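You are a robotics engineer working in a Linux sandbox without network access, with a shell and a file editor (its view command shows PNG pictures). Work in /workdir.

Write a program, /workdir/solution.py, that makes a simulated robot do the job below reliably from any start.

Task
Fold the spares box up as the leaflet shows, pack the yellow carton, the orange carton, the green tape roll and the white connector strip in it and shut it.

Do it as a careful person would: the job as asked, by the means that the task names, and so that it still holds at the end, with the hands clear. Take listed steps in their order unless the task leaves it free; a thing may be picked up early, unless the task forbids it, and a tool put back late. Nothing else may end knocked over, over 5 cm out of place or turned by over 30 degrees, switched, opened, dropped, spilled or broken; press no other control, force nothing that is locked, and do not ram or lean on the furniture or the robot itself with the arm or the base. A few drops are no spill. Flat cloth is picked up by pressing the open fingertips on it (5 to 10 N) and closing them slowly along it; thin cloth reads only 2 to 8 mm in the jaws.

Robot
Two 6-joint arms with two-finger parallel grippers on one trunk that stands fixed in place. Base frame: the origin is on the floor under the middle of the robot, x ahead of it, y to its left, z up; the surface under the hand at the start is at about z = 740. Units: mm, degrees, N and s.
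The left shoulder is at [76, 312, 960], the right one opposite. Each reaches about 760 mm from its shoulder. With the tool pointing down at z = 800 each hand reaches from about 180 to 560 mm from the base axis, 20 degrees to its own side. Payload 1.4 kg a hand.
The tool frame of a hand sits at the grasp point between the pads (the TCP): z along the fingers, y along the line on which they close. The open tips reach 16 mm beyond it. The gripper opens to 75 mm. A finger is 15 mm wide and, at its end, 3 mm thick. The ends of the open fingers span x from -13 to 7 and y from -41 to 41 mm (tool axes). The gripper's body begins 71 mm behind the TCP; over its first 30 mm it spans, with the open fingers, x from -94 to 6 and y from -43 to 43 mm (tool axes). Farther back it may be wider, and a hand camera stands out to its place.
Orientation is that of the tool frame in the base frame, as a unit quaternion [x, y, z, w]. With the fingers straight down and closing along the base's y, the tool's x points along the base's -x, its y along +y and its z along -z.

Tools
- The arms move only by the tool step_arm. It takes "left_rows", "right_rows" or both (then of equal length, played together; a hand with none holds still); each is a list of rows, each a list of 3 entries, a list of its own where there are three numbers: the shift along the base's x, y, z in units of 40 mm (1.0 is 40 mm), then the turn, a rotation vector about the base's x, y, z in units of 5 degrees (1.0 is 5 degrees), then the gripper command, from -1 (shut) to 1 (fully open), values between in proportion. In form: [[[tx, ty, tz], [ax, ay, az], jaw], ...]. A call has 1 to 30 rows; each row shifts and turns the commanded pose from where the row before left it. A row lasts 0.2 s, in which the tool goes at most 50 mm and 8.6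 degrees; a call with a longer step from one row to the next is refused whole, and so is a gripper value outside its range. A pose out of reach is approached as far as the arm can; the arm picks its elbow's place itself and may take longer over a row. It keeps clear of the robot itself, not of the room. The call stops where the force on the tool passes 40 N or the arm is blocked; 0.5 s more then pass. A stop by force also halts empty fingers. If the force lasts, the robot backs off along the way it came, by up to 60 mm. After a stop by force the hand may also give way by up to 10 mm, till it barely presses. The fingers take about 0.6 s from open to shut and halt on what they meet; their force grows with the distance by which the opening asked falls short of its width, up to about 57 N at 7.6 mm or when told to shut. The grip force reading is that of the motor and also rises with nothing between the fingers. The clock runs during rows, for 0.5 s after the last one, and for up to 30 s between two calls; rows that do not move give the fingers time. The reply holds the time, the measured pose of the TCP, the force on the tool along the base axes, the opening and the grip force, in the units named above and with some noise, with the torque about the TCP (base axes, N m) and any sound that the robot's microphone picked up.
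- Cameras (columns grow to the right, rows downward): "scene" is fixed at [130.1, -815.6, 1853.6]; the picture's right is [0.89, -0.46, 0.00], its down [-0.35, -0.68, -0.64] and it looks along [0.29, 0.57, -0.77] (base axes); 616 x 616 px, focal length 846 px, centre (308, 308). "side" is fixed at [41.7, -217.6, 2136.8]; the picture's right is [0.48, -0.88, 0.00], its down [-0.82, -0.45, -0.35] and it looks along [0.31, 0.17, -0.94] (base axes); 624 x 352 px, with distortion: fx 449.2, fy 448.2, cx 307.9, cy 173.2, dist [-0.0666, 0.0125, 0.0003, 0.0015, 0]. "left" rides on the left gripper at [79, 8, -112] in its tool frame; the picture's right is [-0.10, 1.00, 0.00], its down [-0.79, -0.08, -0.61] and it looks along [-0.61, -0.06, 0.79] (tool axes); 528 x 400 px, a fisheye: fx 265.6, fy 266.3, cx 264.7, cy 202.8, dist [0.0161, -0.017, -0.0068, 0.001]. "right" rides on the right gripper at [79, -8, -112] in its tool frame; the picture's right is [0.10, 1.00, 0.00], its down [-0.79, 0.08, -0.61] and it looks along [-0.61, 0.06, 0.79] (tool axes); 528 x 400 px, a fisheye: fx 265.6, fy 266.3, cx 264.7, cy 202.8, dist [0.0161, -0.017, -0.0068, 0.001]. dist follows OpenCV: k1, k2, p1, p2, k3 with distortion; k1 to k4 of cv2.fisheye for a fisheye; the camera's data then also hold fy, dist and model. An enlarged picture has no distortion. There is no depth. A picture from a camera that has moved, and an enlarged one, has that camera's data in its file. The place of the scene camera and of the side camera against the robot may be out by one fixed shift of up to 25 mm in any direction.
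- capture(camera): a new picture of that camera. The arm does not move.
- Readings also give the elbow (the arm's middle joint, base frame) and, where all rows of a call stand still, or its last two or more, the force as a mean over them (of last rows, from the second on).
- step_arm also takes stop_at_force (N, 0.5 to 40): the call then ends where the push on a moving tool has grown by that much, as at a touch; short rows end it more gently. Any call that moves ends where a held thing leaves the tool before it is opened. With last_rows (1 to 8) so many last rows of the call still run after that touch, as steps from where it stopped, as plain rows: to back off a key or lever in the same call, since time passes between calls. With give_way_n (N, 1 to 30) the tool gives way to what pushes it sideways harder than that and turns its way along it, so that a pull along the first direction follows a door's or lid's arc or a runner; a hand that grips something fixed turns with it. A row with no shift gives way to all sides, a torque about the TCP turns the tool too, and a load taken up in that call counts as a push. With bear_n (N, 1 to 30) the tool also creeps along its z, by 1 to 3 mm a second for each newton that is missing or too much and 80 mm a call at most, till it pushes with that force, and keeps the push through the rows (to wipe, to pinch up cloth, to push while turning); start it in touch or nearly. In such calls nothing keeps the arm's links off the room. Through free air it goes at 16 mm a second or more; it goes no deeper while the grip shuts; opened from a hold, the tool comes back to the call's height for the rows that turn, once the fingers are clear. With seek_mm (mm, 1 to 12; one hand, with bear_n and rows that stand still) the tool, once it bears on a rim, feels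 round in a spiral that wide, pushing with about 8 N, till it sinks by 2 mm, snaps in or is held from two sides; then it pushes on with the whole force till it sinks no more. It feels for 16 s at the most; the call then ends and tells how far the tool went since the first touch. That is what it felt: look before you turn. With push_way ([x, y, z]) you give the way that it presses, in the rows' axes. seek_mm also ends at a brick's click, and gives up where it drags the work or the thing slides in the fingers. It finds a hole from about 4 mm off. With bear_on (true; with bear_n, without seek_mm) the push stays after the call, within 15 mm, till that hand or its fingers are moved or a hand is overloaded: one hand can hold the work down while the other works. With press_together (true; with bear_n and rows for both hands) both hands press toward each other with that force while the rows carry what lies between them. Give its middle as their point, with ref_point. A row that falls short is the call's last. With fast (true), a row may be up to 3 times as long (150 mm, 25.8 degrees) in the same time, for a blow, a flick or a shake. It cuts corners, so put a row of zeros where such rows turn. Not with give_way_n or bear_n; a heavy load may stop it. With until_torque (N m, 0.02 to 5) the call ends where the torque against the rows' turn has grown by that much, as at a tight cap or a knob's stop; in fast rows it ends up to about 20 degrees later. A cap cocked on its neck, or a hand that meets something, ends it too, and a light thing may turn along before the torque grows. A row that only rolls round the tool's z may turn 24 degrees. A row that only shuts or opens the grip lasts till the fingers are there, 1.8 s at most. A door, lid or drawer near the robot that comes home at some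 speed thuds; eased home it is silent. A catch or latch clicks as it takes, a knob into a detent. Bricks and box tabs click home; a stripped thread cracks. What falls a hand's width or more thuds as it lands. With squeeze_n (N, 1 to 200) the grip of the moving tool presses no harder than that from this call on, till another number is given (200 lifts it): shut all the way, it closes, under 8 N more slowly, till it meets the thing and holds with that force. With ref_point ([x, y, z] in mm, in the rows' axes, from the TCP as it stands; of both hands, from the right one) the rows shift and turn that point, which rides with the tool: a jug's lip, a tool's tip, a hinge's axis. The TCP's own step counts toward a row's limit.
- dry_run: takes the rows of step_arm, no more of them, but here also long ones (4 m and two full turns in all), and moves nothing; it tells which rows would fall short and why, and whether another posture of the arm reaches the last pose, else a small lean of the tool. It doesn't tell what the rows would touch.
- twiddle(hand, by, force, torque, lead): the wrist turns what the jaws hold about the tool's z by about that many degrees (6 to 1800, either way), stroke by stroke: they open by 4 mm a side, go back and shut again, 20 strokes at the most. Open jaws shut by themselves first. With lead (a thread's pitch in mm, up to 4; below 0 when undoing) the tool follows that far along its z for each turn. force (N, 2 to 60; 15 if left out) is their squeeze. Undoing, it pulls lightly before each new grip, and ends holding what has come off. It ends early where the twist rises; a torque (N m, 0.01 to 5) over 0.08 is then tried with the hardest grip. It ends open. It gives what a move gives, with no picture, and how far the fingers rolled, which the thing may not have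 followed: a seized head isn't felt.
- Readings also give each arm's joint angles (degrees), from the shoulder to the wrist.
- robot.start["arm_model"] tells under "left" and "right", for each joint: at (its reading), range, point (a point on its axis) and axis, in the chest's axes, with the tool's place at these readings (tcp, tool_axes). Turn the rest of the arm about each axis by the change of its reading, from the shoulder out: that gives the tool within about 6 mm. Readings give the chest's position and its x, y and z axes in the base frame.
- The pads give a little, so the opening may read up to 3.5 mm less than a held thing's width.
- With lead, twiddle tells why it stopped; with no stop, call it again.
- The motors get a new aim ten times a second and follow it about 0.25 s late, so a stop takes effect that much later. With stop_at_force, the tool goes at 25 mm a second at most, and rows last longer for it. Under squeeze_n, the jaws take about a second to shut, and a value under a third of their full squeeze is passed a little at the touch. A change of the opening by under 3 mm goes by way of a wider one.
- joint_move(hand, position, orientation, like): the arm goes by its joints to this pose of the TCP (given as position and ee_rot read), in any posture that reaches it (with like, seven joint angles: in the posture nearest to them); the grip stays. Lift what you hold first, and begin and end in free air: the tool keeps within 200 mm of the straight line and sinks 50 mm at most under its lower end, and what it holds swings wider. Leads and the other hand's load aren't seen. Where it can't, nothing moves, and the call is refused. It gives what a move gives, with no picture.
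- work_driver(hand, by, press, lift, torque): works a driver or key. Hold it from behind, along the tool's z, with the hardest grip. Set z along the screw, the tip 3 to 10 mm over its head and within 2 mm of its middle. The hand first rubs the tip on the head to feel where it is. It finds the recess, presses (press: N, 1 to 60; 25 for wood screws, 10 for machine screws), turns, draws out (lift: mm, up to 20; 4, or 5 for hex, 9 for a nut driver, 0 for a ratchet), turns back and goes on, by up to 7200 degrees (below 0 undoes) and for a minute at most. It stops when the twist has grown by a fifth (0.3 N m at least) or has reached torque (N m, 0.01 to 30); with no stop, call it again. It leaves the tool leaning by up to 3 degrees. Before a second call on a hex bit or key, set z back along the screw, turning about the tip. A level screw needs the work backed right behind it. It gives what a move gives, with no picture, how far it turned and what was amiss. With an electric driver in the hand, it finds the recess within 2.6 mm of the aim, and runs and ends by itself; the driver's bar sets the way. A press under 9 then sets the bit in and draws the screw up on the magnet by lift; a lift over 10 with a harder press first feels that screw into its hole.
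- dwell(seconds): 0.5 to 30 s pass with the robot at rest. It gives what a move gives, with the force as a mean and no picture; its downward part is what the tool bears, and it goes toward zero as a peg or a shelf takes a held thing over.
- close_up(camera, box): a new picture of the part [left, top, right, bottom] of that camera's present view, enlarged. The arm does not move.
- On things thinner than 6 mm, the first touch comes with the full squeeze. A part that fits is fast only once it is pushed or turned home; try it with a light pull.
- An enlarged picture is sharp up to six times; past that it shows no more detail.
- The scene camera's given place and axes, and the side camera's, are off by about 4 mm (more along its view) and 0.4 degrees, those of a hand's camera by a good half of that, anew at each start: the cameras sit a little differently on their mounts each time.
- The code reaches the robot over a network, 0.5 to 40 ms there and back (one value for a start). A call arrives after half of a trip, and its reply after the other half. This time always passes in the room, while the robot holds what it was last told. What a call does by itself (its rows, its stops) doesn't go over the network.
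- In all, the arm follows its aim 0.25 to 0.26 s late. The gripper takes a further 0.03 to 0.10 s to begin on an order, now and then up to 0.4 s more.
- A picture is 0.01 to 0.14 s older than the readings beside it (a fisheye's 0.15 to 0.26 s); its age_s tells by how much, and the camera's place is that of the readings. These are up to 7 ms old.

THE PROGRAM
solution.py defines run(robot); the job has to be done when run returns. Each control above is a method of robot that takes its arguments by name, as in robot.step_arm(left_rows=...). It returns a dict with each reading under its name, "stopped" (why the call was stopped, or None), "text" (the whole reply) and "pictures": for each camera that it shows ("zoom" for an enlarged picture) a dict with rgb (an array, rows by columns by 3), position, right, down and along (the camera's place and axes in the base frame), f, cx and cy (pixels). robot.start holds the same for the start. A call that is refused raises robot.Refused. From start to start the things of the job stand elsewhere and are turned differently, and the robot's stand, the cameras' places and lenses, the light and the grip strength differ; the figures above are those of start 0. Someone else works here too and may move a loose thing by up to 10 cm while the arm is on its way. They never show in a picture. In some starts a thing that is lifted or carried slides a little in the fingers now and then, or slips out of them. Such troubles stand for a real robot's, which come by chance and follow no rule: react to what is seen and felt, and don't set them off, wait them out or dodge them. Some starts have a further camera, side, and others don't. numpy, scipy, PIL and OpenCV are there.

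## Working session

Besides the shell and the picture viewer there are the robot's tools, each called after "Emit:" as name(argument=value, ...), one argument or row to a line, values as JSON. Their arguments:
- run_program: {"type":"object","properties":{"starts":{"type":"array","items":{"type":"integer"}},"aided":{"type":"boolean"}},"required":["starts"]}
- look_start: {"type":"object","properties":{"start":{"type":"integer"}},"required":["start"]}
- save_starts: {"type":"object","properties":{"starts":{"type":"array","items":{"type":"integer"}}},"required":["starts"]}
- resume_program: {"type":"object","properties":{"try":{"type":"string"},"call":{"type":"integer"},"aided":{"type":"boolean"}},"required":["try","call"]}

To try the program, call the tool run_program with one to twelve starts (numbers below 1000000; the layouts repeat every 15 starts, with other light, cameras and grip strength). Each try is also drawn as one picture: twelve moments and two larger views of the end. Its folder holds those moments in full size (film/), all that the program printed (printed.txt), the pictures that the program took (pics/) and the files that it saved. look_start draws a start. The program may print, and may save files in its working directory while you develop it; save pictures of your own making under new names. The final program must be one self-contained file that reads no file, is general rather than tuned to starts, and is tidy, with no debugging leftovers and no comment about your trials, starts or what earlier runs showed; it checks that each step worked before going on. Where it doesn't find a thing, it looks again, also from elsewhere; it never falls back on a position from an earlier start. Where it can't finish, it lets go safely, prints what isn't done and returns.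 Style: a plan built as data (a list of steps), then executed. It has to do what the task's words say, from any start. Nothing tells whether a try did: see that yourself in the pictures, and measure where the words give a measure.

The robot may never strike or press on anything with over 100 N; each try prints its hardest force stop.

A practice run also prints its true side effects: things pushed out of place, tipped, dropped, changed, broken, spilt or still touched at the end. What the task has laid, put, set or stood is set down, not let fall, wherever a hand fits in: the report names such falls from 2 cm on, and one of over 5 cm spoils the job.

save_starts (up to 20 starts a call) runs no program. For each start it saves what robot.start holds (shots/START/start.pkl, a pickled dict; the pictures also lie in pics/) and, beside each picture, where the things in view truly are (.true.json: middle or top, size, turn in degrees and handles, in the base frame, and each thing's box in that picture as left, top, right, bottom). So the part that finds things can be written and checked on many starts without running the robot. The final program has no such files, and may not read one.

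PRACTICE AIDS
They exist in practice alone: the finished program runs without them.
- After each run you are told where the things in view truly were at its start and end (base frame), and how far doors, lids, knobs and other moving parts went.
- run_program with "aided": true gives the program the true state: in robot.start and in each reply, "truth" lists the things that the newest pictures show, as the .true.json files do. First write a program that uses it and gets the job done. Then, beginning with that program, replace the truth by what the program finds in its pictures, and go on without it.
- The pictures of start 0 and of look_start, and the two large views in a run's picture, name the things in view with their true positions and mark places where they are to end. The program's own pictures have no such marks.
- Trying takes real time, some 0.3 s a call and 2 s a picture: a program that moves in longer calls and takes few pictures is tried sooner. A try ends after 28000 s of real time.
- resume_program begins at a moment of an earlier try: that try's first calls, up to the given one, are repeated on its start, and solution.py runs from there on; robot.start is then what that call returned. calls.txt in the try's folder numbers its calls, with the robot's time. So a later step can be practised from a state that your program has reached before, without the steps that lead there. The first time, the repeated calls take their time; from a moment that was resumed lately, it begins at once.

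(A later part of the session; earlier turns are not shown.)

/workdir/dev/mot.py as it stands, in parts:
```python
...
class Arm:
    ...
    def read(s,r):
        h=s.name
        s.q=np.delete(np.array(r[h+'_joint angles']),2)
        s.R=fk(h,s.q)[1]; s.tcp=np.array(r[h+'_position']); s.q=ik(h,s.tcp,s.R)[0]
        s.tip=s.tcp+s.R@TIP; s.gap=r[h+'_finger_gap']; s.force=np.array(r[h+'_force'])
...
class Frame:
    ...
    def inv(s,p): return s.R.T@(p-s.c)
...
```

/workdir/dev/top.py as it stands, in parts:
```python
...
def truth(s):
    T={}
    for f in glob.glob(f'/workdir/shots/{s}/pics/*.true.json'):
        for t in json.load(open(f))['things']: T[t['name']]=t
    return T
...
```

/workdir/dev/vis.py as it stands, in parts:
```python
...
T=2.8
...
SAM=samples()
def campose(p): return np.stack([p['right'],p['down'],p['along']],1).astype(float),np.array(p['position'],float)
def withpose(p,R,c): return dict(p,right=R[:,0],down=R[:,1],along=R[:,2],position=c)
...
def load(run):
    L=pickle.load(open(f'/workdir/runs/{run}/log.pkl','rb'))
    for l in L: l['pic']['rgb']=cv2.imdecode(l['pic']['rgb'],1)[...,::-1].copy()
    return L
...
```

View /workdir/dev/a.png

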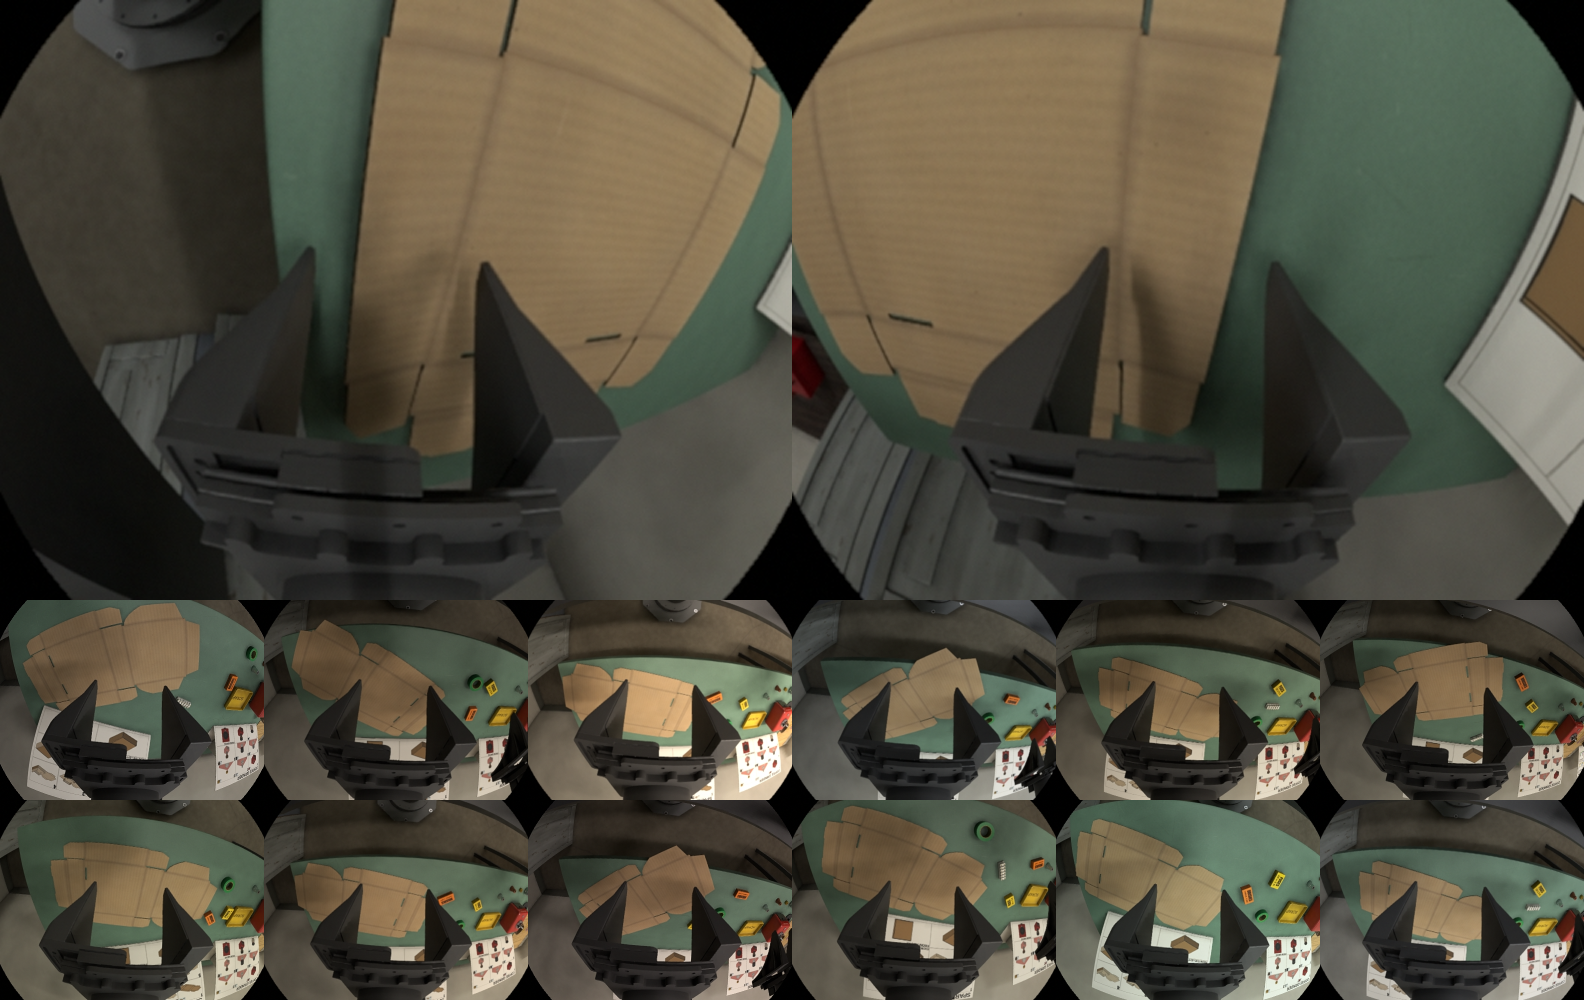

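```bash
mkdir -p /workdir/src && cd /workdir/src && cat > 10_base.py <<'E'
"""Fold the spares box, pack the four spares in it and shut it.

Lengths are in mm, angles in degrees, forces in N, all in the robot's base frame
unless a docstring says otherwise.
"""
import itertools
import math
from collections import namedtuple

import cv2
import numpy as np
from scipy import ndimage
from scipy.spatial.distance import cdist


class Failed(Exception):
    """A step cannot be carried out from the present state."""


# ---------------------------------------------------------------- geometry

TABLE = 740.0
UP = np.array([0.0, 0.0, 1.0])
DOWN = np.diag([-1.0, 1.0, -1.0])
RAD = math.pi / 180


def sin(angle):
    return math.sin(angle * RAD)


def cos(angle):
    return math.cos(angle * RAD)


def atan(y, x):
    return math.atan2(y, x) / RAD


def wrap(angle):
    return (angle + 180) % 360 - 180


def rx(angle):
    c, s = cos(angle), sin(angle)
    return np.array([[1, 0, 0], [0, c, -s], [0, s, c]])


def ry(angle):
    c, s = cos(angle), sin(angle)
    return np.array([[c, 0, s], [0, 1, 0], [-s, 0, c]])


def rz(angle):
    c, s = cos(angle), sin(angle)
    return np.array([[c, -s, 0], [s, c, 0], [0, 0, 1]])


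def turn(vector):
    """Rotation matrix of a rotation vector."""
    return cv2.Rodrigues(np.asarray(vector, float) * RAD)[0]


def rotvec(matrix):
    """Rotation vector of a rotation matrix."""
    return cv2.Rodrigues(matrix)[0].ravel() / RAD


def length(vector):
    return float(np.linalg.norm(vector))


E
cat > 20_arm.py <<'E'
# ---------------------------------------------------------------- arm model

SIDE = {'left': 1, 'right': -1}
OTHER = {'left': 'right', 'right': 'left'}
JOINT_LOW = np.array([-148.0, -88, 2, -88, 2, -118])
JOINT_HIGH = np.array([173.0, 118, 175, 88, 178, 118])
JOINT_FRICTION = np.array([0.4, 1.5, 0.95, 1.1, 1.05, 1.0])  # as lag behind the aim
JOINT_STIFFNESS = np.array([80.0, 80, 80, 10, 10, 10]) * RAD  # N m per degree
TIP = np.array([0.0, 0.0, 16.0])  # the fingertips in the tool frame
WRIST_TO_TIP = np.array([44.0, 0.0, 182.3])
UPPER_ARM, FOREARM = 264.0, 252.24
JAW_OPEN = 75.0

Chain = namedtuple('Chain', 'tip rot points axes wrist')


def forward(hand, q):
    """Fingertip pose, with a point on each joint's axis and that axis."""
    s = SIDE[hand]
    root = np.array([60.0, 300 * s, 960])
    swing = rz(-s * q[0])
    shoulder = root + 20 * swing[:, 0]
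    elbow = shoulder + swing @ ry(q[1]) @ [0, 0, UPPER_ARM]
    pitch = elbow + swing @ ry(q[1] + q[2] - 90) @ [245, 0, 60]
    wrist = swing @ ry(q[1] + q[2] + q[3] - 180)
    centre = pitch - 74 * wrist[:, 2]
    rot = wrist @ rx(s * (q[4] - 90)) @ rz(s * q[5]) @ DOWN
    points = np.array([root, shoulder, elbow, pitch, centre, centre])
    axes = np.array([-s * UP, *[swing[:, 1]] * 3, s * wrist[:, 0], -s * rot[:, 2]])
    return Chain(centre + rot @ WRIST_TO_TIP, rot, points, axes, wrist)


def inverse(hand, tip, rot):
    """Joint angles for a fingertip pose, and their least distance from any limit."""
    s = SIDE[hand]
    x, y, z = tip - rot @ WRIST_TO_TIP - (60, 300 * s, 960)
    azimuth = atan(y, x)
    m = rz(-azimuth) @ rot @ DOWN
    pitch = atan(m[0, 2], m[2, 2])
    lean = atan(-m[1, 2], math.hypot(m[1, 0], m[1, 1]))
    out = math.hypot(x, y) - 20 + 74 * sin(pitch)
    z += 74 * cos(pitch)
    bend = (out * out + z * z - UPPER_ARM ** 2 - FOREARM ** 2) / (2 * UPPER_ARM * FOREARM)
    bend = math.acos(min(1.0, max(-1.0, bend))) / RAD
    q2 = atan(out, z) - atan(FOREARM * sin(bend), UPPER_ARM + FOREARM * cos(bend))
    q3 = bend + 13.76
    q = np.array([-s * azimuth, q2, q3, pitch - q2 - q3 + 180, 90 + s * lean,
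                  s * atan(m[1, 0], m[1, 1])])
    stretch = UPPER_ARM + FOREARM - math.hypot(out, z)
    return q, min(stretch, (q - JOINT_LOW).min(), (JOINT_HIGH - q).min())


def joint_torques(chain, point, force):
    """Torque (N m) about each joint of a force that acts at a point of the hand."""
    return (np.cross(point - chain.points, force) * chain.axes).sum(1) / 1000


def _row_of_balls(start, end, radius, count):
    return [[*p, radius] for p in np.linspace(start, end, count)]


FINGER_BALLS = np.array(_row_of_balls((1, 2, -6), (1, 12, -78), 6, 5)
                        + _row_of_balls((-8, 2, -6), (-86, 12, -78), 6, 7))
HAND_BALLS = np.array(
    [[x, y, -96, 13] for x in (-82, -57, -31, -6) for y in (-31, 0, 31)]
    + _row_of_balls((-44, 0, -125), (-44, 0, -200), 31, 4)
    + _row_of_balls((0, 0, -140), (60, 0, -140), 9, 3) + [[88, 0, -139, 26]])
WRIST_BALLS = np.array([[65, 0, 0, 46], [25, 0, 50, 44], [0, 0, 74, 44]], float)


def hand_balls(tip, rot, gap):
    """Balls (x, y, z, radius) that fill the gripper and its camera."""
    finger = FINGER_BALLS + (0, gap / 2, 0, 0)
    balls = np.vstack([finger, finger * (1, -1, 1, 1), HAND_BALLS])
    balls[:, :3] = balls[:, :3] @ rot.T + tip
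    return balls


def arm_balls(hand, q, gap):
    """Balls that fill the gripper, the wrist and the forearm."""
    chain = forward(hand, q)
    wrist = WRIST_BALLS.copy()
    wrist[:, :3] = wrist[:, :3] @ chain.wrist.T + chain.points[4]
    return np.vstack([hand_balls(chain.tip, chain.rot, gap), wrist,
                      _row_of_balls(chain.points[3], chain.points[2], 40, 6)])


def clearance(first, second):
    return (cdist(first[:, :3], second[:, :3]) - first[:, 3:] - second[:, 3]).min()


def shelf_clearance(balls):
    """Distance from the shelf on which the arms stand."""
    ahead = np.maximum(balls[:, 0] - 172, 0)
    above = np.maximum(abs(balls[:, 2] - 845) - 30, 0)
    return (np.hypot(ahead, above) - balls[:, 3]).min()


E
cat > 30_blank.py <<'E'
# ---------------------------------------------------------------- the blank
# Box frame: the origin lies on the table under the middle of the base, u runs across the
# box, v from the front wall to the lid. A place is (x, y, direction of u).

CARD = 2.8
Panel = namedtuple('Panel', 'parent crease outward outline')


def _mirrored(outline):
    return [(-u, v) for u, v in reversed(outline)]


def _build_panels():
    panels = {}
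    for name, parent, crease, outward, half in (
            ('base', None, 0, 1, [(86.5, -81.5), (86.5, 81.5)]),
            ('front wall', 'base', -81.5, -1, [(87.2, -130), (87.2, -81.5)]),
            ('wall top', 'front wall', -130, -1, [(83.7, -137), (83.7, -130)]),
            ('inner wall', 'wall top', -137, -1,
             [(29.8, -182.3), (32.5, -185.3), (62, -185.3), (64.8, -182.3), (80.3, -182.3),
              (83.5, -137)]),
            ('back wall', 'base', 81.5, 1, [(86.5, 81.5), (86.5, 129.7)]),
            ('lid', 'back wall', 129.7, 1, [(82.7, 129.7), (82.7, 283)]),
            ('lid flap', 'lid', 283, 1, [(77, 283), (66, 322)])):
        panels[name] = Panel(parent, (0, crease), (0, outward), np.array(half + _mirrored(half)))
    for side, s in (('right ', 1), ('left ', -1)):
        for name, parent, (u, v), (du, dv), outline in (
                ('side', 'base', (86.5, 0), (1, 0),
                 [(86.5, -78.5), (134.5, -78.5), (134.5, 78.5), (86.5, 78.5)]),
                ('front ear', side + 'side', (111, -78.3), (0, -1),
                 [(89.3, -78.3), (89.3, -138), (122.3, -138), (132.2, -118.5), (132.2, -78.3)]),
                ('back ear', side + 'side', (111, 78.3), (0, 1),
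                 [(89.7, 78.3), (132.6, 78.3), (132.6, 114.5), (122.5, 133.5), (89.7, 133.5)]),
                ('lid wing', 'lid', (81.5, 215), (1, 0),
                 [(81.5, 136), (90, 138), (96.5, 142.5), (102.5, 149), (111, 161), (122, 180),
                  (122, 262), (81.5, 276)])):
            panels[side + name] = Panel(parent, (s * u, v), (s * du, dv),
                                        np.array(outline if s > 0 else _mirrored(outline)))
    return panels


def _half_planes(outline):
    """Rows (a, b, c) with a u + b v + c <= 0 inside the outline's hull."""
    hull = cv2.convexHull(outline.astype('f4'))[:, 0].astype(float)
    step = np.roll(hull, -1, 0) - hull
    normal = step[:, ::-1] * (1, -1) / np.linalg.norm(step, axis=1)[:, None]
    return np.c_[normal, -(normal * hull).sum(1)]


def _cut_edges(spacing=5):
    """Points on the cut edges: panel number, u, v and the edge's direction."""
    slot = [(29.3, -77.5), (29.3, -73), (65.5, -73), (65.5, -77.5)]
    rows = []
    for number, (name, panel) in enumerate(PANELS.items()):
        others = [p.outline.astype('f4') for p in PANELS.values() if p is not panel]
        slots = [np.array(slot), np.array(_mirrored(slot))] if name == 'base' else []
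        for outline in [panel.outline] + slots:
            for start, end in zip(outline, np.roll(outline, -1, 0)):
                way = (end - start) / length(end - start)
                count = int(length(end - start) / spacing)
                for i in range(count):
                    point = start + (end - start) * (i + 0.5) / count
                    beside = (point[0] + way[1] / 2, point[1] - way[0] / 2)
                    if all(cv2.pointPolygonTest(other, beside, False) < 0 for other in others):
                        rows.append([number, *point, *way])
    return np.array(rows)


def _hangs_on(name, ancestor):
    return name is not None and (name == ancestor or _hangs_on(PANELS[name].parent, ancestor))


PANELS = _build_panels()
NUMBER = {name: number for number, name in enumerate(PANELS)}
CARRIED = np.array([[_hangs_on(name, by) for by in PANELS] for name in PANELS])
BOUNDS = [_half_planes(panel.outline) for panel in PANELS.values()]
EDGES = _cut_edges()
EDGE_PANEL = EDGES[:, 0].astype(int)


def crease_axis(panel):
    return np.array([panel.outward[1], -panel.outward[0], 0.0])


def panel_frames(place, angles, lift=(0, 0, 0)):
    """For each panel the rotation and shift that take its flat (u, v, 0) into the room."""
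    rots = [turn([lift[1], lift[2], 0]) @ rz(place[2])]
    shifts = [np.array([place[0], place[1], TABLE + CARD / 2 + lift[0]])]
    for panel, angle in list(zip(PANELS.values(), angles))[1:]:
        rot, shift = rots[NUMBER[panel.parent]], shifts[NUMBER[panel.parent]]
        fold = turn(crease_axis(panel) * angle)
        crease = np.array([*panel.crease, 0.0])
        rots.append(rot @ fold)
        shifts.append(shift + rot @ (crease - fold @ crease))
    return np.array(rots), np.array(shifts)


def cast_rays(frames, eye, points, owner):
    """For each point whether another panel hides it, and whether one lies behind it."""
    hidden = np.zeros(len(points), bool)
    backed = np.zeros(len(points), bool)
    for number, (rot, shift, bounds) in enumerate(zip(*frames, BOUNDS)):
        start, rays = (eye - shift) @ rot, (points - eye) @ rot
        part = -start[2] / (rays[:, 2] + 1e-9)
        hits = start[:2] + rays[:, :2] * part[:, None]
        met = ((hits @ bounds[:, :2].T + bounds[:, 2]).max(1) < 1) & (owner != number)
        hidden |= met & (part > 0) & (part < 0.995)
        backed |= met & (part >= 0.995)
    return hidden, backed


E
cat > 40_vision.py <<'E'
# ---------------------------------------------------------------- pictures

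class View:
    """A hand camera's picture with the colour maps that the fits work on."""

    def __init__(self, picture, hand, motors, way):
        self.hand, self.motors, self.way = hand, motors.copy(), way.copy()
        self.focal = np.array([picture['f'], picture['fy']])
        self.centre = np.array([picture['cx'], picture['cy']])
        self.lens = np.array([*picture['dist'][::-1], 1.0])
        chain = forward(hand, motors)
        axes = np.array([picture['right'], picture['down'], picture['along']], float).T
        self.mount = chain.rot.T @ axes, chain.rot.T @ (picture['position'] - chain.tip)
        self.rot, self.eye = axes, np.array(picture['position'], float)

        rgb = picture['rgb'].astype('f4')
        red, green, blue = cv2.split(cv2.GaussianBlur(rgb, (0, 0), 0.7) + 2)
        self.light = green
        self.warm, self.blue = np.log(red / green), np.log(blue / green)
        self.card = (abs(self.warm - 0.23) < 0.14) & (abs(self.blue + 0.38) < 0.19)
        self.mat = (abs(self.warm + 0.2) < 0.13) & (abs(self.blue + 0.2) < 0.13)
        self.brown = 2.5 * red - 1.5 * green
        grey = (abs(self.warm - 0.02) < 0.09) & (self.blue > -0.16) | (green < 14)
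        grey = cv2.morphologyEx(grey.astype('u1'), cv2.MORPH_OPEN, np.ones((7, 7), 'u1'))
        self.clear = cv2.dilate(grey, np.ones((9, 9), 'u1')) == 0

    def project(self, points):
        x, y, z = np.moveaxis((points - self.eye) @ self.rot, -1, 0)
        across = np.hypot(x, y) + 1e-9
        angle = np.minimum(np.arctan2(across, z), 1.5)
        scale = angle * np.polyval(self.lens, angle * angle) / across
        return np.stack([x * scale, y * scale], -1) * self.focal + self.centre

    @staticmethod
    def sample(image, pixels):
        pixels = pixels.astype('f4')
        return cv2.remap(image.astype('f4'), pixels[..., 0], pixels[..., 1], cv2.INTER_LINEAR)

    def edge_strength(self, pixels, normals, reach):
        """How much each half-pixel step along each normal looks like the end of a card face."""
        steps = np.arange(-reach - 3, reach + 3.1, 0.5)
        line = pixels[:, None] + normals[:, None] * steps[:, None]
        brown, card, clear = (self.sample(m, line) for m in (self.brown, self.card, self.clear))
        drop = (brown[:, 4:-8] - brown[:, 8:-4]) / (abs(brown[:, 1:-11]) + 25)
        return np.maximum(drop, 0) * card[:, 1:-11] * (clear[:, 12:] > 0.99)


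Outline = namedtuple('Outline', 'panel points pixels normals')


class Belief:
    """Kalman estimate of the blank's place and folds and of the errors of both arms."""

    PLACE, LIFT, ANGLES = slice(0, 3), slice(3, 6), slice(6, 6 + len(PANELS))
    # Rows: joint zero, passing joint error, joint play, sag per N m, camera mount.
    ARM_MEAN = [[0] * 6, [0] * 6, [0.17, 0.12, 0.03, 0.5, 0.45, 0.95],
                [0, 0, 0, 0.9, 0.2, 0.1], [0, 0, 1, 0, 0, 0]]
    ARM_SPREAD = [[0.8, 1.5, 1.5, 2, 2, 2.5], [0.1, 0.15, 0.15, 0.35, 0.35, 0.4],
                  [0.06, 0.06, 0.04, 0.2, 0.15, 0.25], [0.01, 0.08, 0.12, 0.4, 0.3, 0.2],
                  [1.5, 1.5, 2.5, 0.3, 0.3, 0.3]]
    FIRST = {'left': ANGLES.stop, 'right': ANGLES.stop + 30}

    def __init__(self):
        mean, spread = np.ravel(self.ARM_MEAN), np.ravel(self.ARM_SPREAD)
        self.x = np.r_[np.zeros(self.ANGLES.stop), mean, mean]
        self.cov = np.diag(np.r_[15, 15, 4, 0.2, 0.1, 0.1, [0.3] * len(PANELS), spread, spread] ** 2)
        self.seen_at = {hand: np.zeros(6) for hand in SIDE}

    @property
    def place(self):
        return self.x[self.PLACE].copy()

    @property
    def angles(self):
        return self.x[self.ANGLES].copy()

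    def angle(self, name):
        return self.x[self.ANGLES][NUMBER[name]]

    def doubt(self, name):
        return math.sqrt(np.diag(self.cov)[self.ANGLES][NUMBER[name]])

    def frames(self):
        return panel_frames(self.place, self.angles, self.x[self.LIFT])

    def _reset(self, index, value, spread):
        self.x[index] = value
        self.cov[index, :] = self.cov[:, index] = 0
        self.cov[index, index] = spread ** 2

    def expect_place(self, place, spread):
        for index, scale in enumerate((1, 1, 0.35)):
            self._reset(index, place[index], spread * scale)
        for index, small in zip(range(3, 6), (0.3, 0.2, 0.2)):
            self._reset(index, 0, small)

    def expect_angle(self, name, angle, spread):
        self._reset(self.ANGLES.start + NUMBER[name], angle, spread)

    def _arm(self, hand):
        return self.x[self.FIRST[hand]:][:30].reshape(5, 6)

    @staticmethod
    def _weight(chain):
        return joint_torques(chain, chain.tip + chain.rot @ (-35, 0, -146), -10 * UP)

    def joint_error(self, hand, chain, way):
        """True joint angles less the motors' readings."""
        zero, passing, play, sag, _ = self._arm(hand)
        return zero + passing - play * way + sag * self._weight(chain)

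    def aim(self, view):
        """Give the view its true camera pose."""
        error = self.joint_error(view.hand, forward(view.hand, view.motors), view.way)
        chain = forward(view.hand, view.motors + error)
        mount = self._arm(view.hand)[4]
        view.rot = chain.rot @ turn(mount[3:]) @ view.mount[0]
        view.eye = chain.tip + chain.rot @ (view.mount[1] + mount[:3])
        return chain

    def forget_posture(self, view):
        """The passing joint errors fade as the arm moves on."""
        keep = math.exp(-abs(view.motors - self.seen_at[view.hand]).max() / 25 - 0.05)
        self.seen_at[view.hand] = view.motors
        index = self.FIRST[view.hand] + np.arange(6, 12)
        self.x[index] *= keep
        self.cov[index, :] *= keep
        self.cov[:, index] *= keep
        self.cov[index, index] += (1 - keep ** 2) * np.square(self.ARM_SPREAD[1])

    def outline(self, view):
        """The edge points that should show as the end of a bright card face."""
        rots, shifts = frames = self.frames()
        rot = rots[EDGE_PANEL]
        points = np.einsum('nij,nj->ni', rot[:, :, :2], EDGES[:, 1:3]) + shifts[EDGE_PANEL]
        along = np.einsum('nij,nj->ni', rot[:, :, :2], EDGES[:, 3:5])
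        outward = np.cross(along, rot[:, :, 2])
        face = rot[:, :, 2] * np.sign(((view.eye - points) * rot[:, :, 2]).sum(1))[:, None]
        points = points + face * CARD / 2
        pixels, ahead, beyond, behind = view.project(
            np.array([points, points + along, points + outward, points - face * CARD]))
        normals = (ahead - pixels)[:, ::-1] * (1, -1)
        normals /= np.linalg.norm(normals, axis=1)[:, None] + 1e-9
        breadth = ((beyond - pixels) * normals).sum(1)
        normals *= np.sign(breadth)[:, None]
        cut = ((behind - pixels) * normals).sum(1)
        hidden, backed = cast_rays(frames, view.eye, points - outward, EDGE_PANEL)
        shown = (~hidden & (~backed | (cut > 0.8)) & (abs(breadth) > 0.12)
                 & (view.sample(view.clear, pixels[None])[0] > 0.5))
        return Outline(EDGE_PANEL[shown], points[shown], pixels[shown], normals[shown])

    def _slopes(self, view, chain, outline):
        """How far each outline point moves along its normal for a unit of each unknown."""
        moved = view.project(outline.points + 0.1 * np.eye(3)[:, None])
        pull = ((moved - outline.pixels) * outline.normals).sum(2).T / 0.1

        def about(axes, points):
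            axes = np.asarray(axes) * RAD
            return np.cross(outline.points, pull) @ axes.T + pull @ np.cross(points, axes).T

        rots, shifts = self.frames()
        slopes = np.zeros((len(pull), len(self.x)))
        slopes[:, [0, 1, 3]] = pull
        slopes[:, [4, 5, 2]] = about(np.eye(3), shifts[0])
        axes = [rot @ crease_axis(panel) for rot, panel in zip(rots, PANELS.values())]
        creases = shifts + [rot[:, :2] @ panel.crease for rot, panel in zip(rots, PANELS.values())]
        slopes[:, self.ANGLES] = about(axes, creases) * CARRIED[outline.panel]
        slopes[:, self.ANGLES.start] = 0
        joints = about(chain.axes, chain.points)
        first = self.FIRST[view.hand]
        slopes[:, first:first + 30] = -np.hstack(
            [joints, joints, -joints * view.way, joints * self._weight(chain),
             pull @ chain.rot, about(chain.rot.T, view.eye)])
        return slopes

    def _search(self, view, prior, reach=45):
        """Move to the best of many random guesses, so that the fit starts near the truth."""
        chain, outline = self.aim(view), self.outline(view)
        if len(outline.panel) < 20:
            return
        root = np.linalg.cholesky(self.cov)
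        left, size, right = np.linalg.svd(self._slopes(view, chain, outline) @ root, False)
        modes = max(1, int((size > 0.8 * math.sqrt(len(left))).sum()))
        shapes, right = (left * size)[:, :modes], right[:modes]
        start = right @ np.linalg.solve(root, self.x - prior)
        strength = np.minimum(view.edge_strength(outline.pixels, outline.normals, reach) / 0.2, 1)
        random, rows = np.random.default_rng(0), np.arange(len(left))
        best = np.zeros((1, modes))
        for scatter, blur in ((1.3, 13), (0.6, 9), (0.3, 7), (0.15, 5), (0.07, 3)):
            near = ndimage.uniform_filter1d(ndimage.maximum_filter1d(strength ** 2, blur), blur)
            guesses = best[random.integers(len(best), size=1200)]
            guesses = np.vstack([best, guesses + scatter * random.normal(size=guesses.shape)])
            columns = np.clip(np.rint(2 * (guesses @ shapes.T + reach)), 0, 4 * reach).astype(int)
            score = near[rows, columns].sum(1) - 0.7 * ((guesses + start) ** 2).sum(1)
            best = guesses[np.argsort(-score)[:25]]
        self.x = self.x + root @ right.T @ best[0]

    def _refine(self, view, prior):
        """Fit to the nearest edges; gives the information matrix after the picture."""
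        known = total = np.linalg.inv(self.cov)
        for reach in (8, 5, 3, 2):
            chain, outline = self.aim(view), self.outline(view)
            if len(outline.panel) < 20:
                break
            strength = view.edge_strength(outline.pixels, outline.normals, reach)
            steps, rows = np.arange(-reach, reach + 0.1, 0.5), np.arange(len(strength))
            peak = (strength * np.exp(-0.5 * (steps / reach) ** 2))[:, 1:-1].argmax(1) + 1
            before, top, after = (strength[rows, peak + k] for k in (-1, 0, 1))
            offset = steps[peak] + np.clip((after - before) / (2 * top - before - after + 1e-6), -1, 1) / 4
            slopes, offset = self._slopes(view, chain, outline)[top > 0.08], offset[top > 0.08]
            change = np.zeros(len(self.x))
            for scale in np.geomspace(reach, max(0.8, reach / 4), 5):
                weight = (1 + ((offset - slopes @ change) / scale) ** 2) ** -2 / (2 * max(scale, 1)) ** 2
                total = known + slopes.T * weight @ slopes
                change = np.linalg.solve(total, slopes.T * weight @ offset - known @ (self.x - prior))
            self.x = self.x + change
        return total

    def support(self, view):
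        """For each panel, how many of its edge points are found, and how many should be."""
        self.aim(view)
        outline = self.outline(view)
        if not len(outline.panel):
            return np.zeros((2, len(PANELS)))
        found = view.edge_strength(outline.pixels, outline.normals, 1).max(1) > 0.09
        return np.array([np.bincount(outline.panel, w, len(PANELS)) for w in (found, None)])

    def _score(self, view):
        found, due = self.support(view).sum(1)
        return found - 0.35 * due

    def _scan(self, view, prior, name):
        """Try a doubtful fold at all the angles that it may have."""
        index = self.ANGLES.start + NUMBER[name]
        spread, scores = self.doubt(name), {}
        for angle in prior[index] + np.arange(-2.5 * spread, 2.5 * spread, 1.5):
            self.x[index] = angle
            scores[angle] = self._score(view) - 0.5 * ((angle - prior[index]) / spread) ** 2
        self.x[index] = max(scores, key=scores.get)

    def update(self, view):
        """Take a picture in. Gives False, and changes nothing, if the blank doesn't match."""
        self.forget_posture(view)
        prior, fits = self.x.copy(), []
        doubtful = [name for name in PANELS if self.doubt(name) > 6]
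        for stage in ('search', 'search', 'scan')[:3 if doubtful else 2]:
            if stage == 'search':
                self._search(view, prior)
            else:
                for name in doubtful:
                    self._scan(view, prior, name)
            information = self._refine(view, prior)
            fits.append((self._score(view), self.x.copy(), information))
            _, best, information = max(fits, key=lambda fit: fit[0])
            self.x = best.copy()
        found, due = self.support(view).sum(1)
        matched = found >= 30 and found >= 0.5 * due
        if matched:
            cov = np.linalg.inv(information)
            self.cov = (cov + cov.T) / 2
        else:
            self.x = prior
        self.aim(view)
        return matched


E
cat > ../dev/build.py <<'E'
import glob
def build():
    s=''.join(open(f).read() for f in sorted(glob.glob('/workdir/src/*.py'))).rstrip()+'\n'
    open('/workdir/dev/main.py','w').write(s); return s
if __name__=='__main__': print(len(build().split('\n')),'lines')
E
cd ..; python3 dev/build.py; cat > dev/t.py <<'E'
import sys,time; sys.path.insert(0,'dev')
from vis import load
from main import *
np.set_printoptions(precision=1,suppress=True,linewidth=200)
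for run in ('013_start13','013_start3'):
  B=None
  for l in load(run):
    h=l['pic']['cam']
    if h not in SIDE: continue
    if B is None: b=l['truth']['spares box']; B=Belief(); B.expect_place([b['centre'][0]+10,b['centre'][1]-10,b['yaw']+3],15); print(b)
    a=l['arm'][h]; t=time.time(); v=View(l['pic'],h,a['q'],a['way']); c0=B.aim(v); p0=B.place; ok=B.update(v); c1=B.aim(v)
    rel=lambda c,p: rz(-p[2])@(c.tip-[p[0],p[1],0])
    print(h,ok,B.support(v).sum(1),B.place,rel(c1,B.place)-rel(c0,p0),rotvec(c1.rot@c0.rot.T),'%.2f'%(time.time()-t))
  print(B._arm('right'))
E
python3 dev/t.py
```

```text
546 lines
{'name': 'spares box', 'centre': [417.0, -60.0, 741.0], 'size': [173.0, 163.0, 3.0], 'yaw': -160.0, 'tilt': 0, 'foot_top_z': [740.0, 743.0]}
right True [226. 236.] [ 425.2  -64.7 -161.6] [-7.3 12.1 -4.9] [-0.7 -2.1  1.5] 0.10
right True [219. 234.] [ 421.7  -66.3 -160.5] [-4.4  1.1 -1.1] [-0.3 -0.5  1. ] 0.07
right True [243. 253.] [ 418.5  -65.9 -160.1] [-1.   3.9  0.1] [-0.7 -0.1  0.4] 0.08
right True [214. 218.] [ 418.2  -66.4 -160.3] [-4.  -2.6  1. ] [ 0.8 -0.6  0.1] 0.07
right True [233. 248.] [ 416.   -66.8 -159.9] [ 5.7  4.  -5.8] [-1.3  0.9  0.2] 0.07
right True [182. 196.] [ 416.7  -66.3 -159.9] [-3.2 -2.5 -0.3] [ 0.7 -0.5  0.2] 0.07
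right True [210. 238.] [ 416.1  -66.5 -159.8] [4.2 1.2 1.1] [-0.5  0.5 -0.8] 0.08
right True [255. 309.] [ 416.6  -66.3 -159.9] [-2.3  0.2  1.3] [ 0.1 -0.5  0.9] 0.11
right True [233. 236.] [ 416.7  -66.6 -159.9] [ 2.1 -0.6 -1.6] [ 0.5  1.  -1.1] 0.08
right True [205. 291.] [ 416.3  -66.6 -160. ] [-2.1 -1.1  0.1] [ 0.6 -0.4  0.2] 0.09
right True [174. 178.] [ 416.8  -66.4 -159.9] [ 3.9 -0.7 -1. ] [-0.1  1.  -0.2] 0.07
right True [209. 231.] [ 416.9  -66.3 -160. ] [-4.2  0.6  1.1] [ 0.2 -0.9  0.2] 0.08
right True [251. 263.] [ 416.8  -66.3 -160. ] [ 3.8  0.2 -2.3] [-0.5  0.7  0.4] 0.08
right True [293. 315.] [ 417.4  -65.3 -160.1] [ 1.7  1.2 -1.3] [-0.1  0.1 -0.6] 0.10
right True [322. 331.] [ 416.8  -65.3 -160.2] [-3.4  1.1  1.9] [-0.2 -0.9 -0.9] 0.09
right True [232. 237.] [ 416.9  -65.3 -160.2] [ 0.3 -2.5  0.6] [0.8 0.1 0.8] 0.07
right True [292. 324.] [ 416.9  -65.4 -160.2] [-2.2 -0.1  0.6] [ 0.2 -0.4 -0.2] 0.08
right True [122. 125.] [ 416.9  -65.5 -160.3] [-0.1 -2.6  1.7] [ 0.3 -0.   0.6] 0.06
right True [250. 278.] [ 416.9  -65.5 -160.3] [ 2.2  1.5 -1. ] [-0.4  0.3 -0.3] 0.08
right True [228. 231.] [ 416.9  -65.4 -160.3] [ 1.5  1.5 -2.3] [-0.6  0.3 -0.1] 0.07
right True [240. 310.] [ 417.   -65.2 -160.2] [-0.4 -0.7  1.3] [ 0.3  0.1 -0.3] 0.07
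right True [230. 233.] [ 416.8  -65.2 -160.3] [-0.3  1.  -0.8] [-0.3 -0.3  0.3] 0.06
right True [206. 212.] [ 416.8  -65.3 -160.3] [-2.6 -3.1  0.6] [ 0.8 -0.3  0.4] 0.06
right True [176. 178.] [ 416.7  -65.  -160.3] [ 0.6  0.7 -1.1] [-0.6  0.1  0.5] 0.06
left True [166. 225.] [ 411.4  -57.1 -159. ] [-2.4 -4.5 -8.6] [3.5 1.3 2.1] 0.07
left True [291. 330.] [ 411.6  -57.6 -159.1] [-5.2 -0.8  0.8] [ 0.2 -0.4  0.5] 0.10
left True [185. 206.] [ 412.1  -58.2 -159.2] [ 1.7 -1.5 -3.1] [-0.2  0.6  0.3] 0.07
left True [238. 252.] [ 411.3  -57.4 -159. ] [-0.3  1.8  1.1] [-0.1 -0.3  0.4] 0.07
left True [194. 234.] [ 411.3  -57.4 -159. ] [-0.9 -1.7  0.3] [ 0.3 -0.2 -0.5] 0.07
left True [255. 312.] [ 411.4  -57.5 -159. ] [ 2.  -1.  -0.6] [-0.1  0.5  0.5] 0.08
left True [331. 378.] [ 411.5  -57.6 -159.1] [-1.   1.9  1. ] [-0.3 -0.4 -0.2] 0.10
left True [241. 251.] [ 411.6  -57.7 -159.1] [-1.9  2.4  1. ] [-0.5 -0.7 -0.3] 0.07
left True [268. 275.] [ 411.4  -57.5 -159.1] [ 0.7 -2.7 -1.1] [0.1 0.5 0.8] 0.08
left True [298. 328.] [ 411.1  -57.2 -159. ] [-0.5 -1.1  1.1] [ 0.5  0.  -0.6] 0.09
left True [282. 318.] [ 411.2  -57.3 -159. ] [-2.6 -2.2 -0.8] [ 0.7 -0.3  0.5] 0.08
left True [183. 214.] [ 410.6  -56.5 -158.9] [ 1.2  1.9 -1. ] [-0.7  0.3 -0.1] 0.07
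left True [323. 354.] [ 410.6  -56.6 -158.9] [-0.9  0.9  0.7] [-0.  -0.2  0.5] 0.08
left True [87. 87.] [ 410.5  -56.5 -158.9] [ 1.6  1.4 -1.2] [-0.4  0.3  0. ] 0.04
[[ 1.4  0.1  0.3 -0.3  1.5 -3. ]
 [ 0.1  0.1  0.  -0.2 -0.3 -0.7]
 [ 0.1  0.1  0.   0.6  0.4  1. ]
 [ 0.  -0.  -0.   1.   0.2  0.1]
 [-1.4  0.8  2.7  0.1 -0.2 -0.1]]
{'name': 'spares box', 'centre': [499.0, -97.0, 741.0], 'size': [173.0, 163.0, 3.0], 'yaw': 148.0, 'tilt': 0, 'foot_top_z': [740.0, 743.0]}
right True [217. 220.] [496.7 -96.8 149. ] [-21.4   8.7  -6. ] [-1.8  1.  -1.1] 0.07
right True [279. 283.] [498.3 -97.9 149. ] [ 1.6 -1.4  1. ] [-0.  -0.2 -0. ] 0.08
right True [216. 232.] [498.3 -98.2 148.9] [-0.  -1.2 -0.5] [ 0.2 -0.1  0.2] 0.07
right True [188. 202.] [499.2 -98.3 148.6] [2.8 0.5 0.2] [ 0.3  0.3 -0.1] 0.07
right True [280. 290.] [502.1 -97.6 148.5] [ 1.2 -0.6 -2.5] [ 0.5 -0.7 -0.6] 0.08
right True [254. 293.] [501.  -97.8 148.5] [0.5 3.1 1.1] [-0.4  0.3  0. ] 0.08
right True [190. 232.] [500.9 -97.8 148.5] [-0.9 -1.2 -0.2] [ 0.1 -0.2  0.6] 0.07
right True [267. 284.] [500.6 -98.2 148.4] [ 1.3 -3.   2.3] [ 1.2  0.2 -0.8] 0.08
right True [187. 191.] [500.5 -98.2 148.3] [-0.4  3.3 -1. ] [-0.6  0.1  0.4] 0.07
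right True [223. 228.] [500.4 -98.2 148.3] [ 1.9 -0.3  0.4] [0.3 0.2 0.2] 0.07
right True [241. 303.] [500.  -98.3 148.3] [-1.2  0.4  0. ] [-0.1 -0.3 -0.1] 0.08
right True [212. 218.] [499.9 -98.3 148.3] [0.2 0.  0.3] [-0.   0.   0.1] 0.07
right True [225. 310.] [499.8 -98.5 148.3] [ 1.8 -0.8  0.1] [ 0.4  0.3 -0.3] 0.08
right True [224. 266.] [499.8 -98.5 148.2] [ 0.4 -1.4 -0.7] [ 0.6 -0.1 -0.3] 0.08
right True [247. 262.] [499.8 -98.4 148.2] [ 0.1  3.8 -4.1] [-1.2  0.1  0.4] 0.08
right True [185. 259.] [499.9 -98.4 148.1] [-0.7 -0.9  0.4] [-0.  -0.2 -0.2] 0.07
right True [295. 314.] [499.9 -98.4 148.1] [-0.3 -3.7  1.5] [ 0.9 -0.4 -0.2] 0.08
right True [162. 163.] [499.6 -98.3 148.1] [-1.7 -1.8 -0.5] [-0.1 -0.5  0.4] 0.06
right True [160. 165.] [499.7 -98.3 148.1] [ 1.5  2.9 -1.9] [-0.3  0.7 -0.4] 0.06
right True [230. 281.] [499.7 -98.3 148.1] [-0.3  0.   1.2] [-0.1 -0.1 -0.3] 0.07
right True [288. 309.] [499.7 -98.3 148.1] [-0.1 -0.2  0.1] [ 0.1 -0.2  0.4] 0.08
right True [227. 258.] [499.7 -98.3 148.1] [0.3 1.3 0.2] [-0.3  0.2 -0. ] 0.07
right True [194. 195.] [499.6 -98.4 148.1] [-0.9 -0.6  0.2] [-0.  -0.3  0. ] 0.06
right True [195. 230.] [499.7 -98.3 148.1] [ 1.9 -1.1 -0.5] [ 0.6  0.3 -0.2] 0.07
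left True [222. 265.] [498.1 -94.9 148.6] [ 3.8 -1.  -3.7] [ 2.   1.7 -2.7] 0.08
left True [246. 299.] [498.7 -96.2 148.4] [-3.6 -7.1 -2.3] [ 0.8 -0.9  1.2] 0.08
left True [217. 235.] [498.9 -96.4 148.4] [ 1.4  2.7 -1.6] [-0.7  0.7  0.2] 0.07
left True [234. 306.] [498.9 -96.6 148.3] [1.2 1.2 0.8] [ 0.1 -0.2 -1.2] 0.08
left True [274. 325.] [498.3 -95.6 148.5] [-2.   1.2  0. ] [-0.4 -0.2  0.3] 0.08
left True [241. 318.] [497.4 -94.2 148.7] [-4.  -1.7  1.5] [ 0.2 -0.5  0.7] 0.07
left True [185. 194.] [497.1 -93.4 148.8] [-1.3  0.2 -1.6] [-0.1 -0.1 -0.2] 0.07
left True [287. 339.] [497.  -93.4 148.8] [ 1.6  1.  -0.2] [-0.1  0.5 -0. ] 0.09
left True [196. 240.] [497.  -93.4 148.8] [-0.6 -3.1 -0.7] [ 0.6 -0.5  0.1] 0.07
left True [322. 359.] [496.9 -93.2 148.8] [0.3 3.1 2.3] [-0.7  0.7  0.3] 0.08
left True [242. 275.] [496.8 -93.2 148.8] [ 0.9 -2.8 -1.5] [ 0.7 -0.4 -0.2] 0.08
left True [232. 299.] [496.8 -93.3 148.8] [-0.3 -0.2  0.5] [0.1 0.2 0.5] 0.08
left True [235. 242.] [496.9 -93.3 148.8] [ 4.   2.3 -0.9] [ 0.   1.1 -0.2] 0.07
left True [225. 271.] [496.8 -93.3 148.8] [-4.8  0.7  0.2] [-0.5 -0.8 -0.5] 0.08
[[ 0.5 -0.4  0.9 -0.5  1.   2.8]
 [-0.   0.  -0.  -0.2 -0.2  0.4]
 [ 0.2  0.1  0.   0.4  0.4  0.8]
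 [ 0.   0.1 -0.   0.8  0.4  0.1]
 [-3.   2.6  0.6  0.4 -0.2 -0.2]]
```

```bash
cd /workdir; cat > dev/t2.py <<'E'
import sys; sys.path.insert(0,'dev')
from vis import *
import main
np.set_printoptions(precision=2)
D=pickle.load(open('dev/D.pkl','rb'))
im=np.full((4*220,12*130,3),255,'u1'); r=0
for (run,h),v in D.items():
  if not run.startswith('013'): continue
  E=[];G=[]
  for q,w,t,rr,n,res,e in v:
    J=jac(h,q); J=np.r_[J[:3]*1000*np.pi/180,J[3:]]; E.append(np.linalg.solve(J,np.r_[t,rr])); G.append(main.Belief._weight(main.forward(h,q)))
  E=np.array(E);G=np.array(G);Q=np.array([x[0] for x in v]);W=np.array([x[1] for x in v]); E-=E.mean(0)
  for j in range(6):
    for k,X in enumerate((Q,G)):
      x=X[:,j]; x=(x-x.min())/(np.ptp(x)+1e-9)
      cv2.rectangle(im,((2*j+k)*130,r*220),((2*j+k+1)*130,r*220+220),(200,200,200))
      for xx,e,w in zip(x,E[:,j],W[:,j]): cv2.circle(im,(int((2*j+k)*130+10+110*xx),int(r*220+110-e*50)),3,(255,0,0) if w>0 else (0,0,255),-1)
      cv2.putText(im,'%s%d %.1f %.1f'%('qg'[k],j+1,X[:,j].min(),X[:,j].max()),((2*j+k)*130+2,r*220+12),0,.38,(0,0,0))
  r+=1
cv2.imwrite('dev/a.png',im)
E
python3 dev/t2.py
```

```text
(no output)
```

View /workdir/dev/a.png

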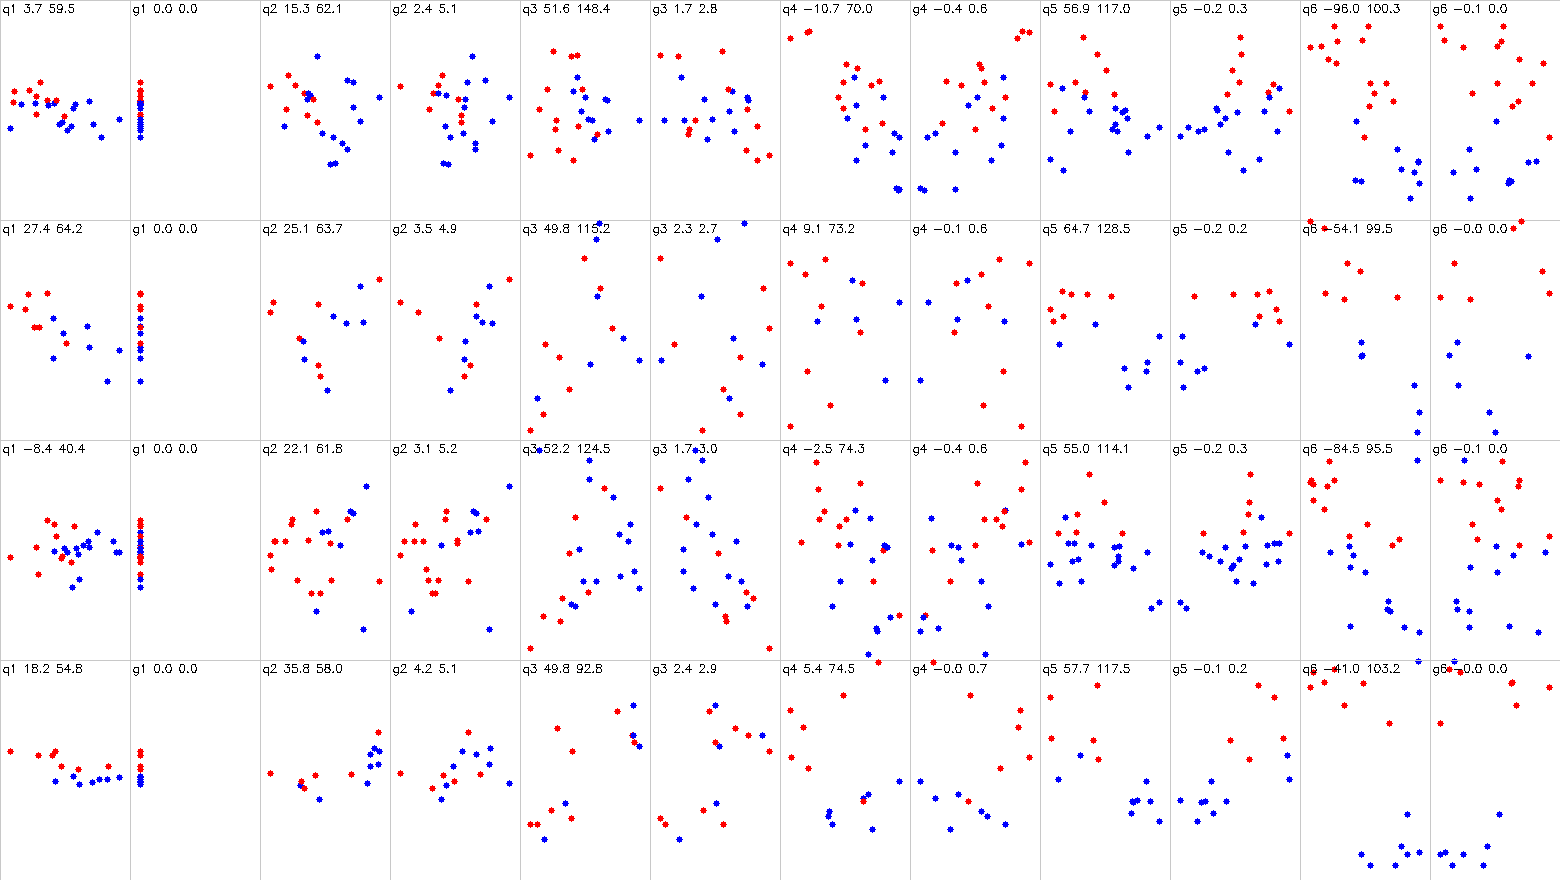

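```bash
cd /workdir; cat > dev/t2.py <<'E'
import sys; sys.path.insert(0,'dev')
from vis import *
import main
np.set_printoptions(precision=2)
D=pickle.load(open('dev/D.pkl','rb'))
def skew(v): return np.cross(np.eye(3),v)
def design(h,q,w,e):
    J=jac(h,q); J=np.r_[J[:3]*1000*np.pi/180,J[3:]]; p,R,pts=fk(h,q); c=R@[79,8*SIDE[h],-112]
    M=np.block([[R,skew(c)@R],[0*R,R]]); r=p-[450,-80,740]; ch=main.forward(h,q)
    Bs=np.block([[np.eye(3),-skew(r)],[0*R,np.eye(3)]]); g=main.Belief._weight(ch)
    d=dict(off=(J,1.5),mount=(M,[2,2,2,.3,.3,.3]),base=(Bs,[.5,.5,.3,.01,.01,.3]),sag=(J*g,[.2,.2,.2,.6,.6,.6]),lash=(J*np.tanh(g/.1),.4),way=(J*w,.4),scale=(J*(q-[0,40,90,30,90,0])/100,1),e=(J*e,.4),wg=(J*np.sign(g-w*.18),.4),wg2=(J*np.sign(g-w*.4),.4))
    for k in range(1,25): d['s%d'%k]=(J*np.sin(np.radians(k*q)),.2); d['c%d'%k]=(J*np.cos(np.radians(k*q)),.2)
    sw=rz(-SIDE[h]*q[0])
    for k,(Q,pt) in enumerate(((np.eye(3),0),(sw,1),(sw@ry(q[1]),2),(sw@ry(q[1]+q[2]),3),(ch.wrist,4))):
        d['L%d'%k]=(np.block([[Q,-skew(p-ch.points[pt])@Q*np.pi/180],[0*Q,Q]]),[1.5,1.5,1.5,.3,.3,.3])
    d['mount']=(np.block([[R,skew(c)@R*np.pi/180],[0*R,R]]),[2,2,2,.3,.3,.3]); d['base']=(np.block([[np.eye(3),-skew(r)*np.pi/180],[0*R,np.eye(3)]]),[.5,.5,.3,.01,.01,.3])
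    return d
W=np.array([1,1,1,4,4,4])/.8
S=[([design(h,q,w,e) for q,w,t,r,n,res,e in v],np.array([np.r_[x[2],x[3]]*W for x in v])) for (run,h),v in D.items() if run.startswith('013')]
for ex in ['','lash','scale','e','wg','wg2','L0 L1 L2 L3 L4']+['s%d c%d'%(k,k) for k in (1,2,3,4,5,6,7,8,9,10,12,14,16,20)]:
  keys=('off mount base sag way '+ex).split(); r=[]
  for DD,y in S:
    A=np.array([np.hstack([d[k][0] for k in keys])*W[:,None] for d in DD]); P=np.diag(1/np.concatenate([np.ones(6)*DD[0][k][1] for k in keys])**2)
    def sol(m): a=A[m].reshape(-1,A.shape[2]); return np.linalg.solve(a.T@a+P,a.T@y[m].ravel())
    r+=[(y[i]-A[i]@sol(np.arange(len(y))!=i))/W for i in range(len(y))]
  print(np.std(r,0),ex)
E
python3 dev/t2.py
```

```text
[1.93 1.96 1.49 0.5  0.46 0.42] 
[1.94 2.06 1.49 0.5  0.48 0.42] lash
[1.98 1.83 1.36 0.47 0.48 0.45] scale
[1.91 1.84 1.6  0.47 0.47 0.36] e
[1.69 1.98 1.53 0.51 0.43 0.42] wg
[1.97 2.06 1.49 0.51 0.48 0.42] wg2
[1.98 1.93 1.16 0.48 0.48 0.42] L0 L1 L2 L3 L4
[1.95 1.86 1.35 0.47 0.47 0.44] s1 c1
[2.04 1.85 1.42 0.48 0.49 0.46] s2 c2
[2.11 1.89 1.51 0.5  0.51 0.44] s3 c3
[2.16 1.89 1.6  0.5  0.52 0.44] s4 c4
[2.22 1.91 1.63 0.51 0.53 0.47] s5 c5
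[2.19 1.9  1.56 0.5  0.53 0.46] s6 c6
[2.22 1.89 1.63 0.5  0.52 0.48] s7 c7
[2.29 1.94 1.77 0.51 0.53 0.48] s8 c8
[2.27 1.96 1.77 0.51 0.52 0.47] s9 c9
[2.23 1.98 1.84 0.53 0.51 0.46] s10 c10
[2.11 2.   1.87 0.56 0.48 0.43] s12 c12
[2.18 2.16 1.97 0.58 0.51 0.46] s14 c14
[2.32 2.23 1.98 0.59 0.54 0.45] s16 c16
[2.03 2.14 1.7  0.54 0.5  0.41] s20 c20
```

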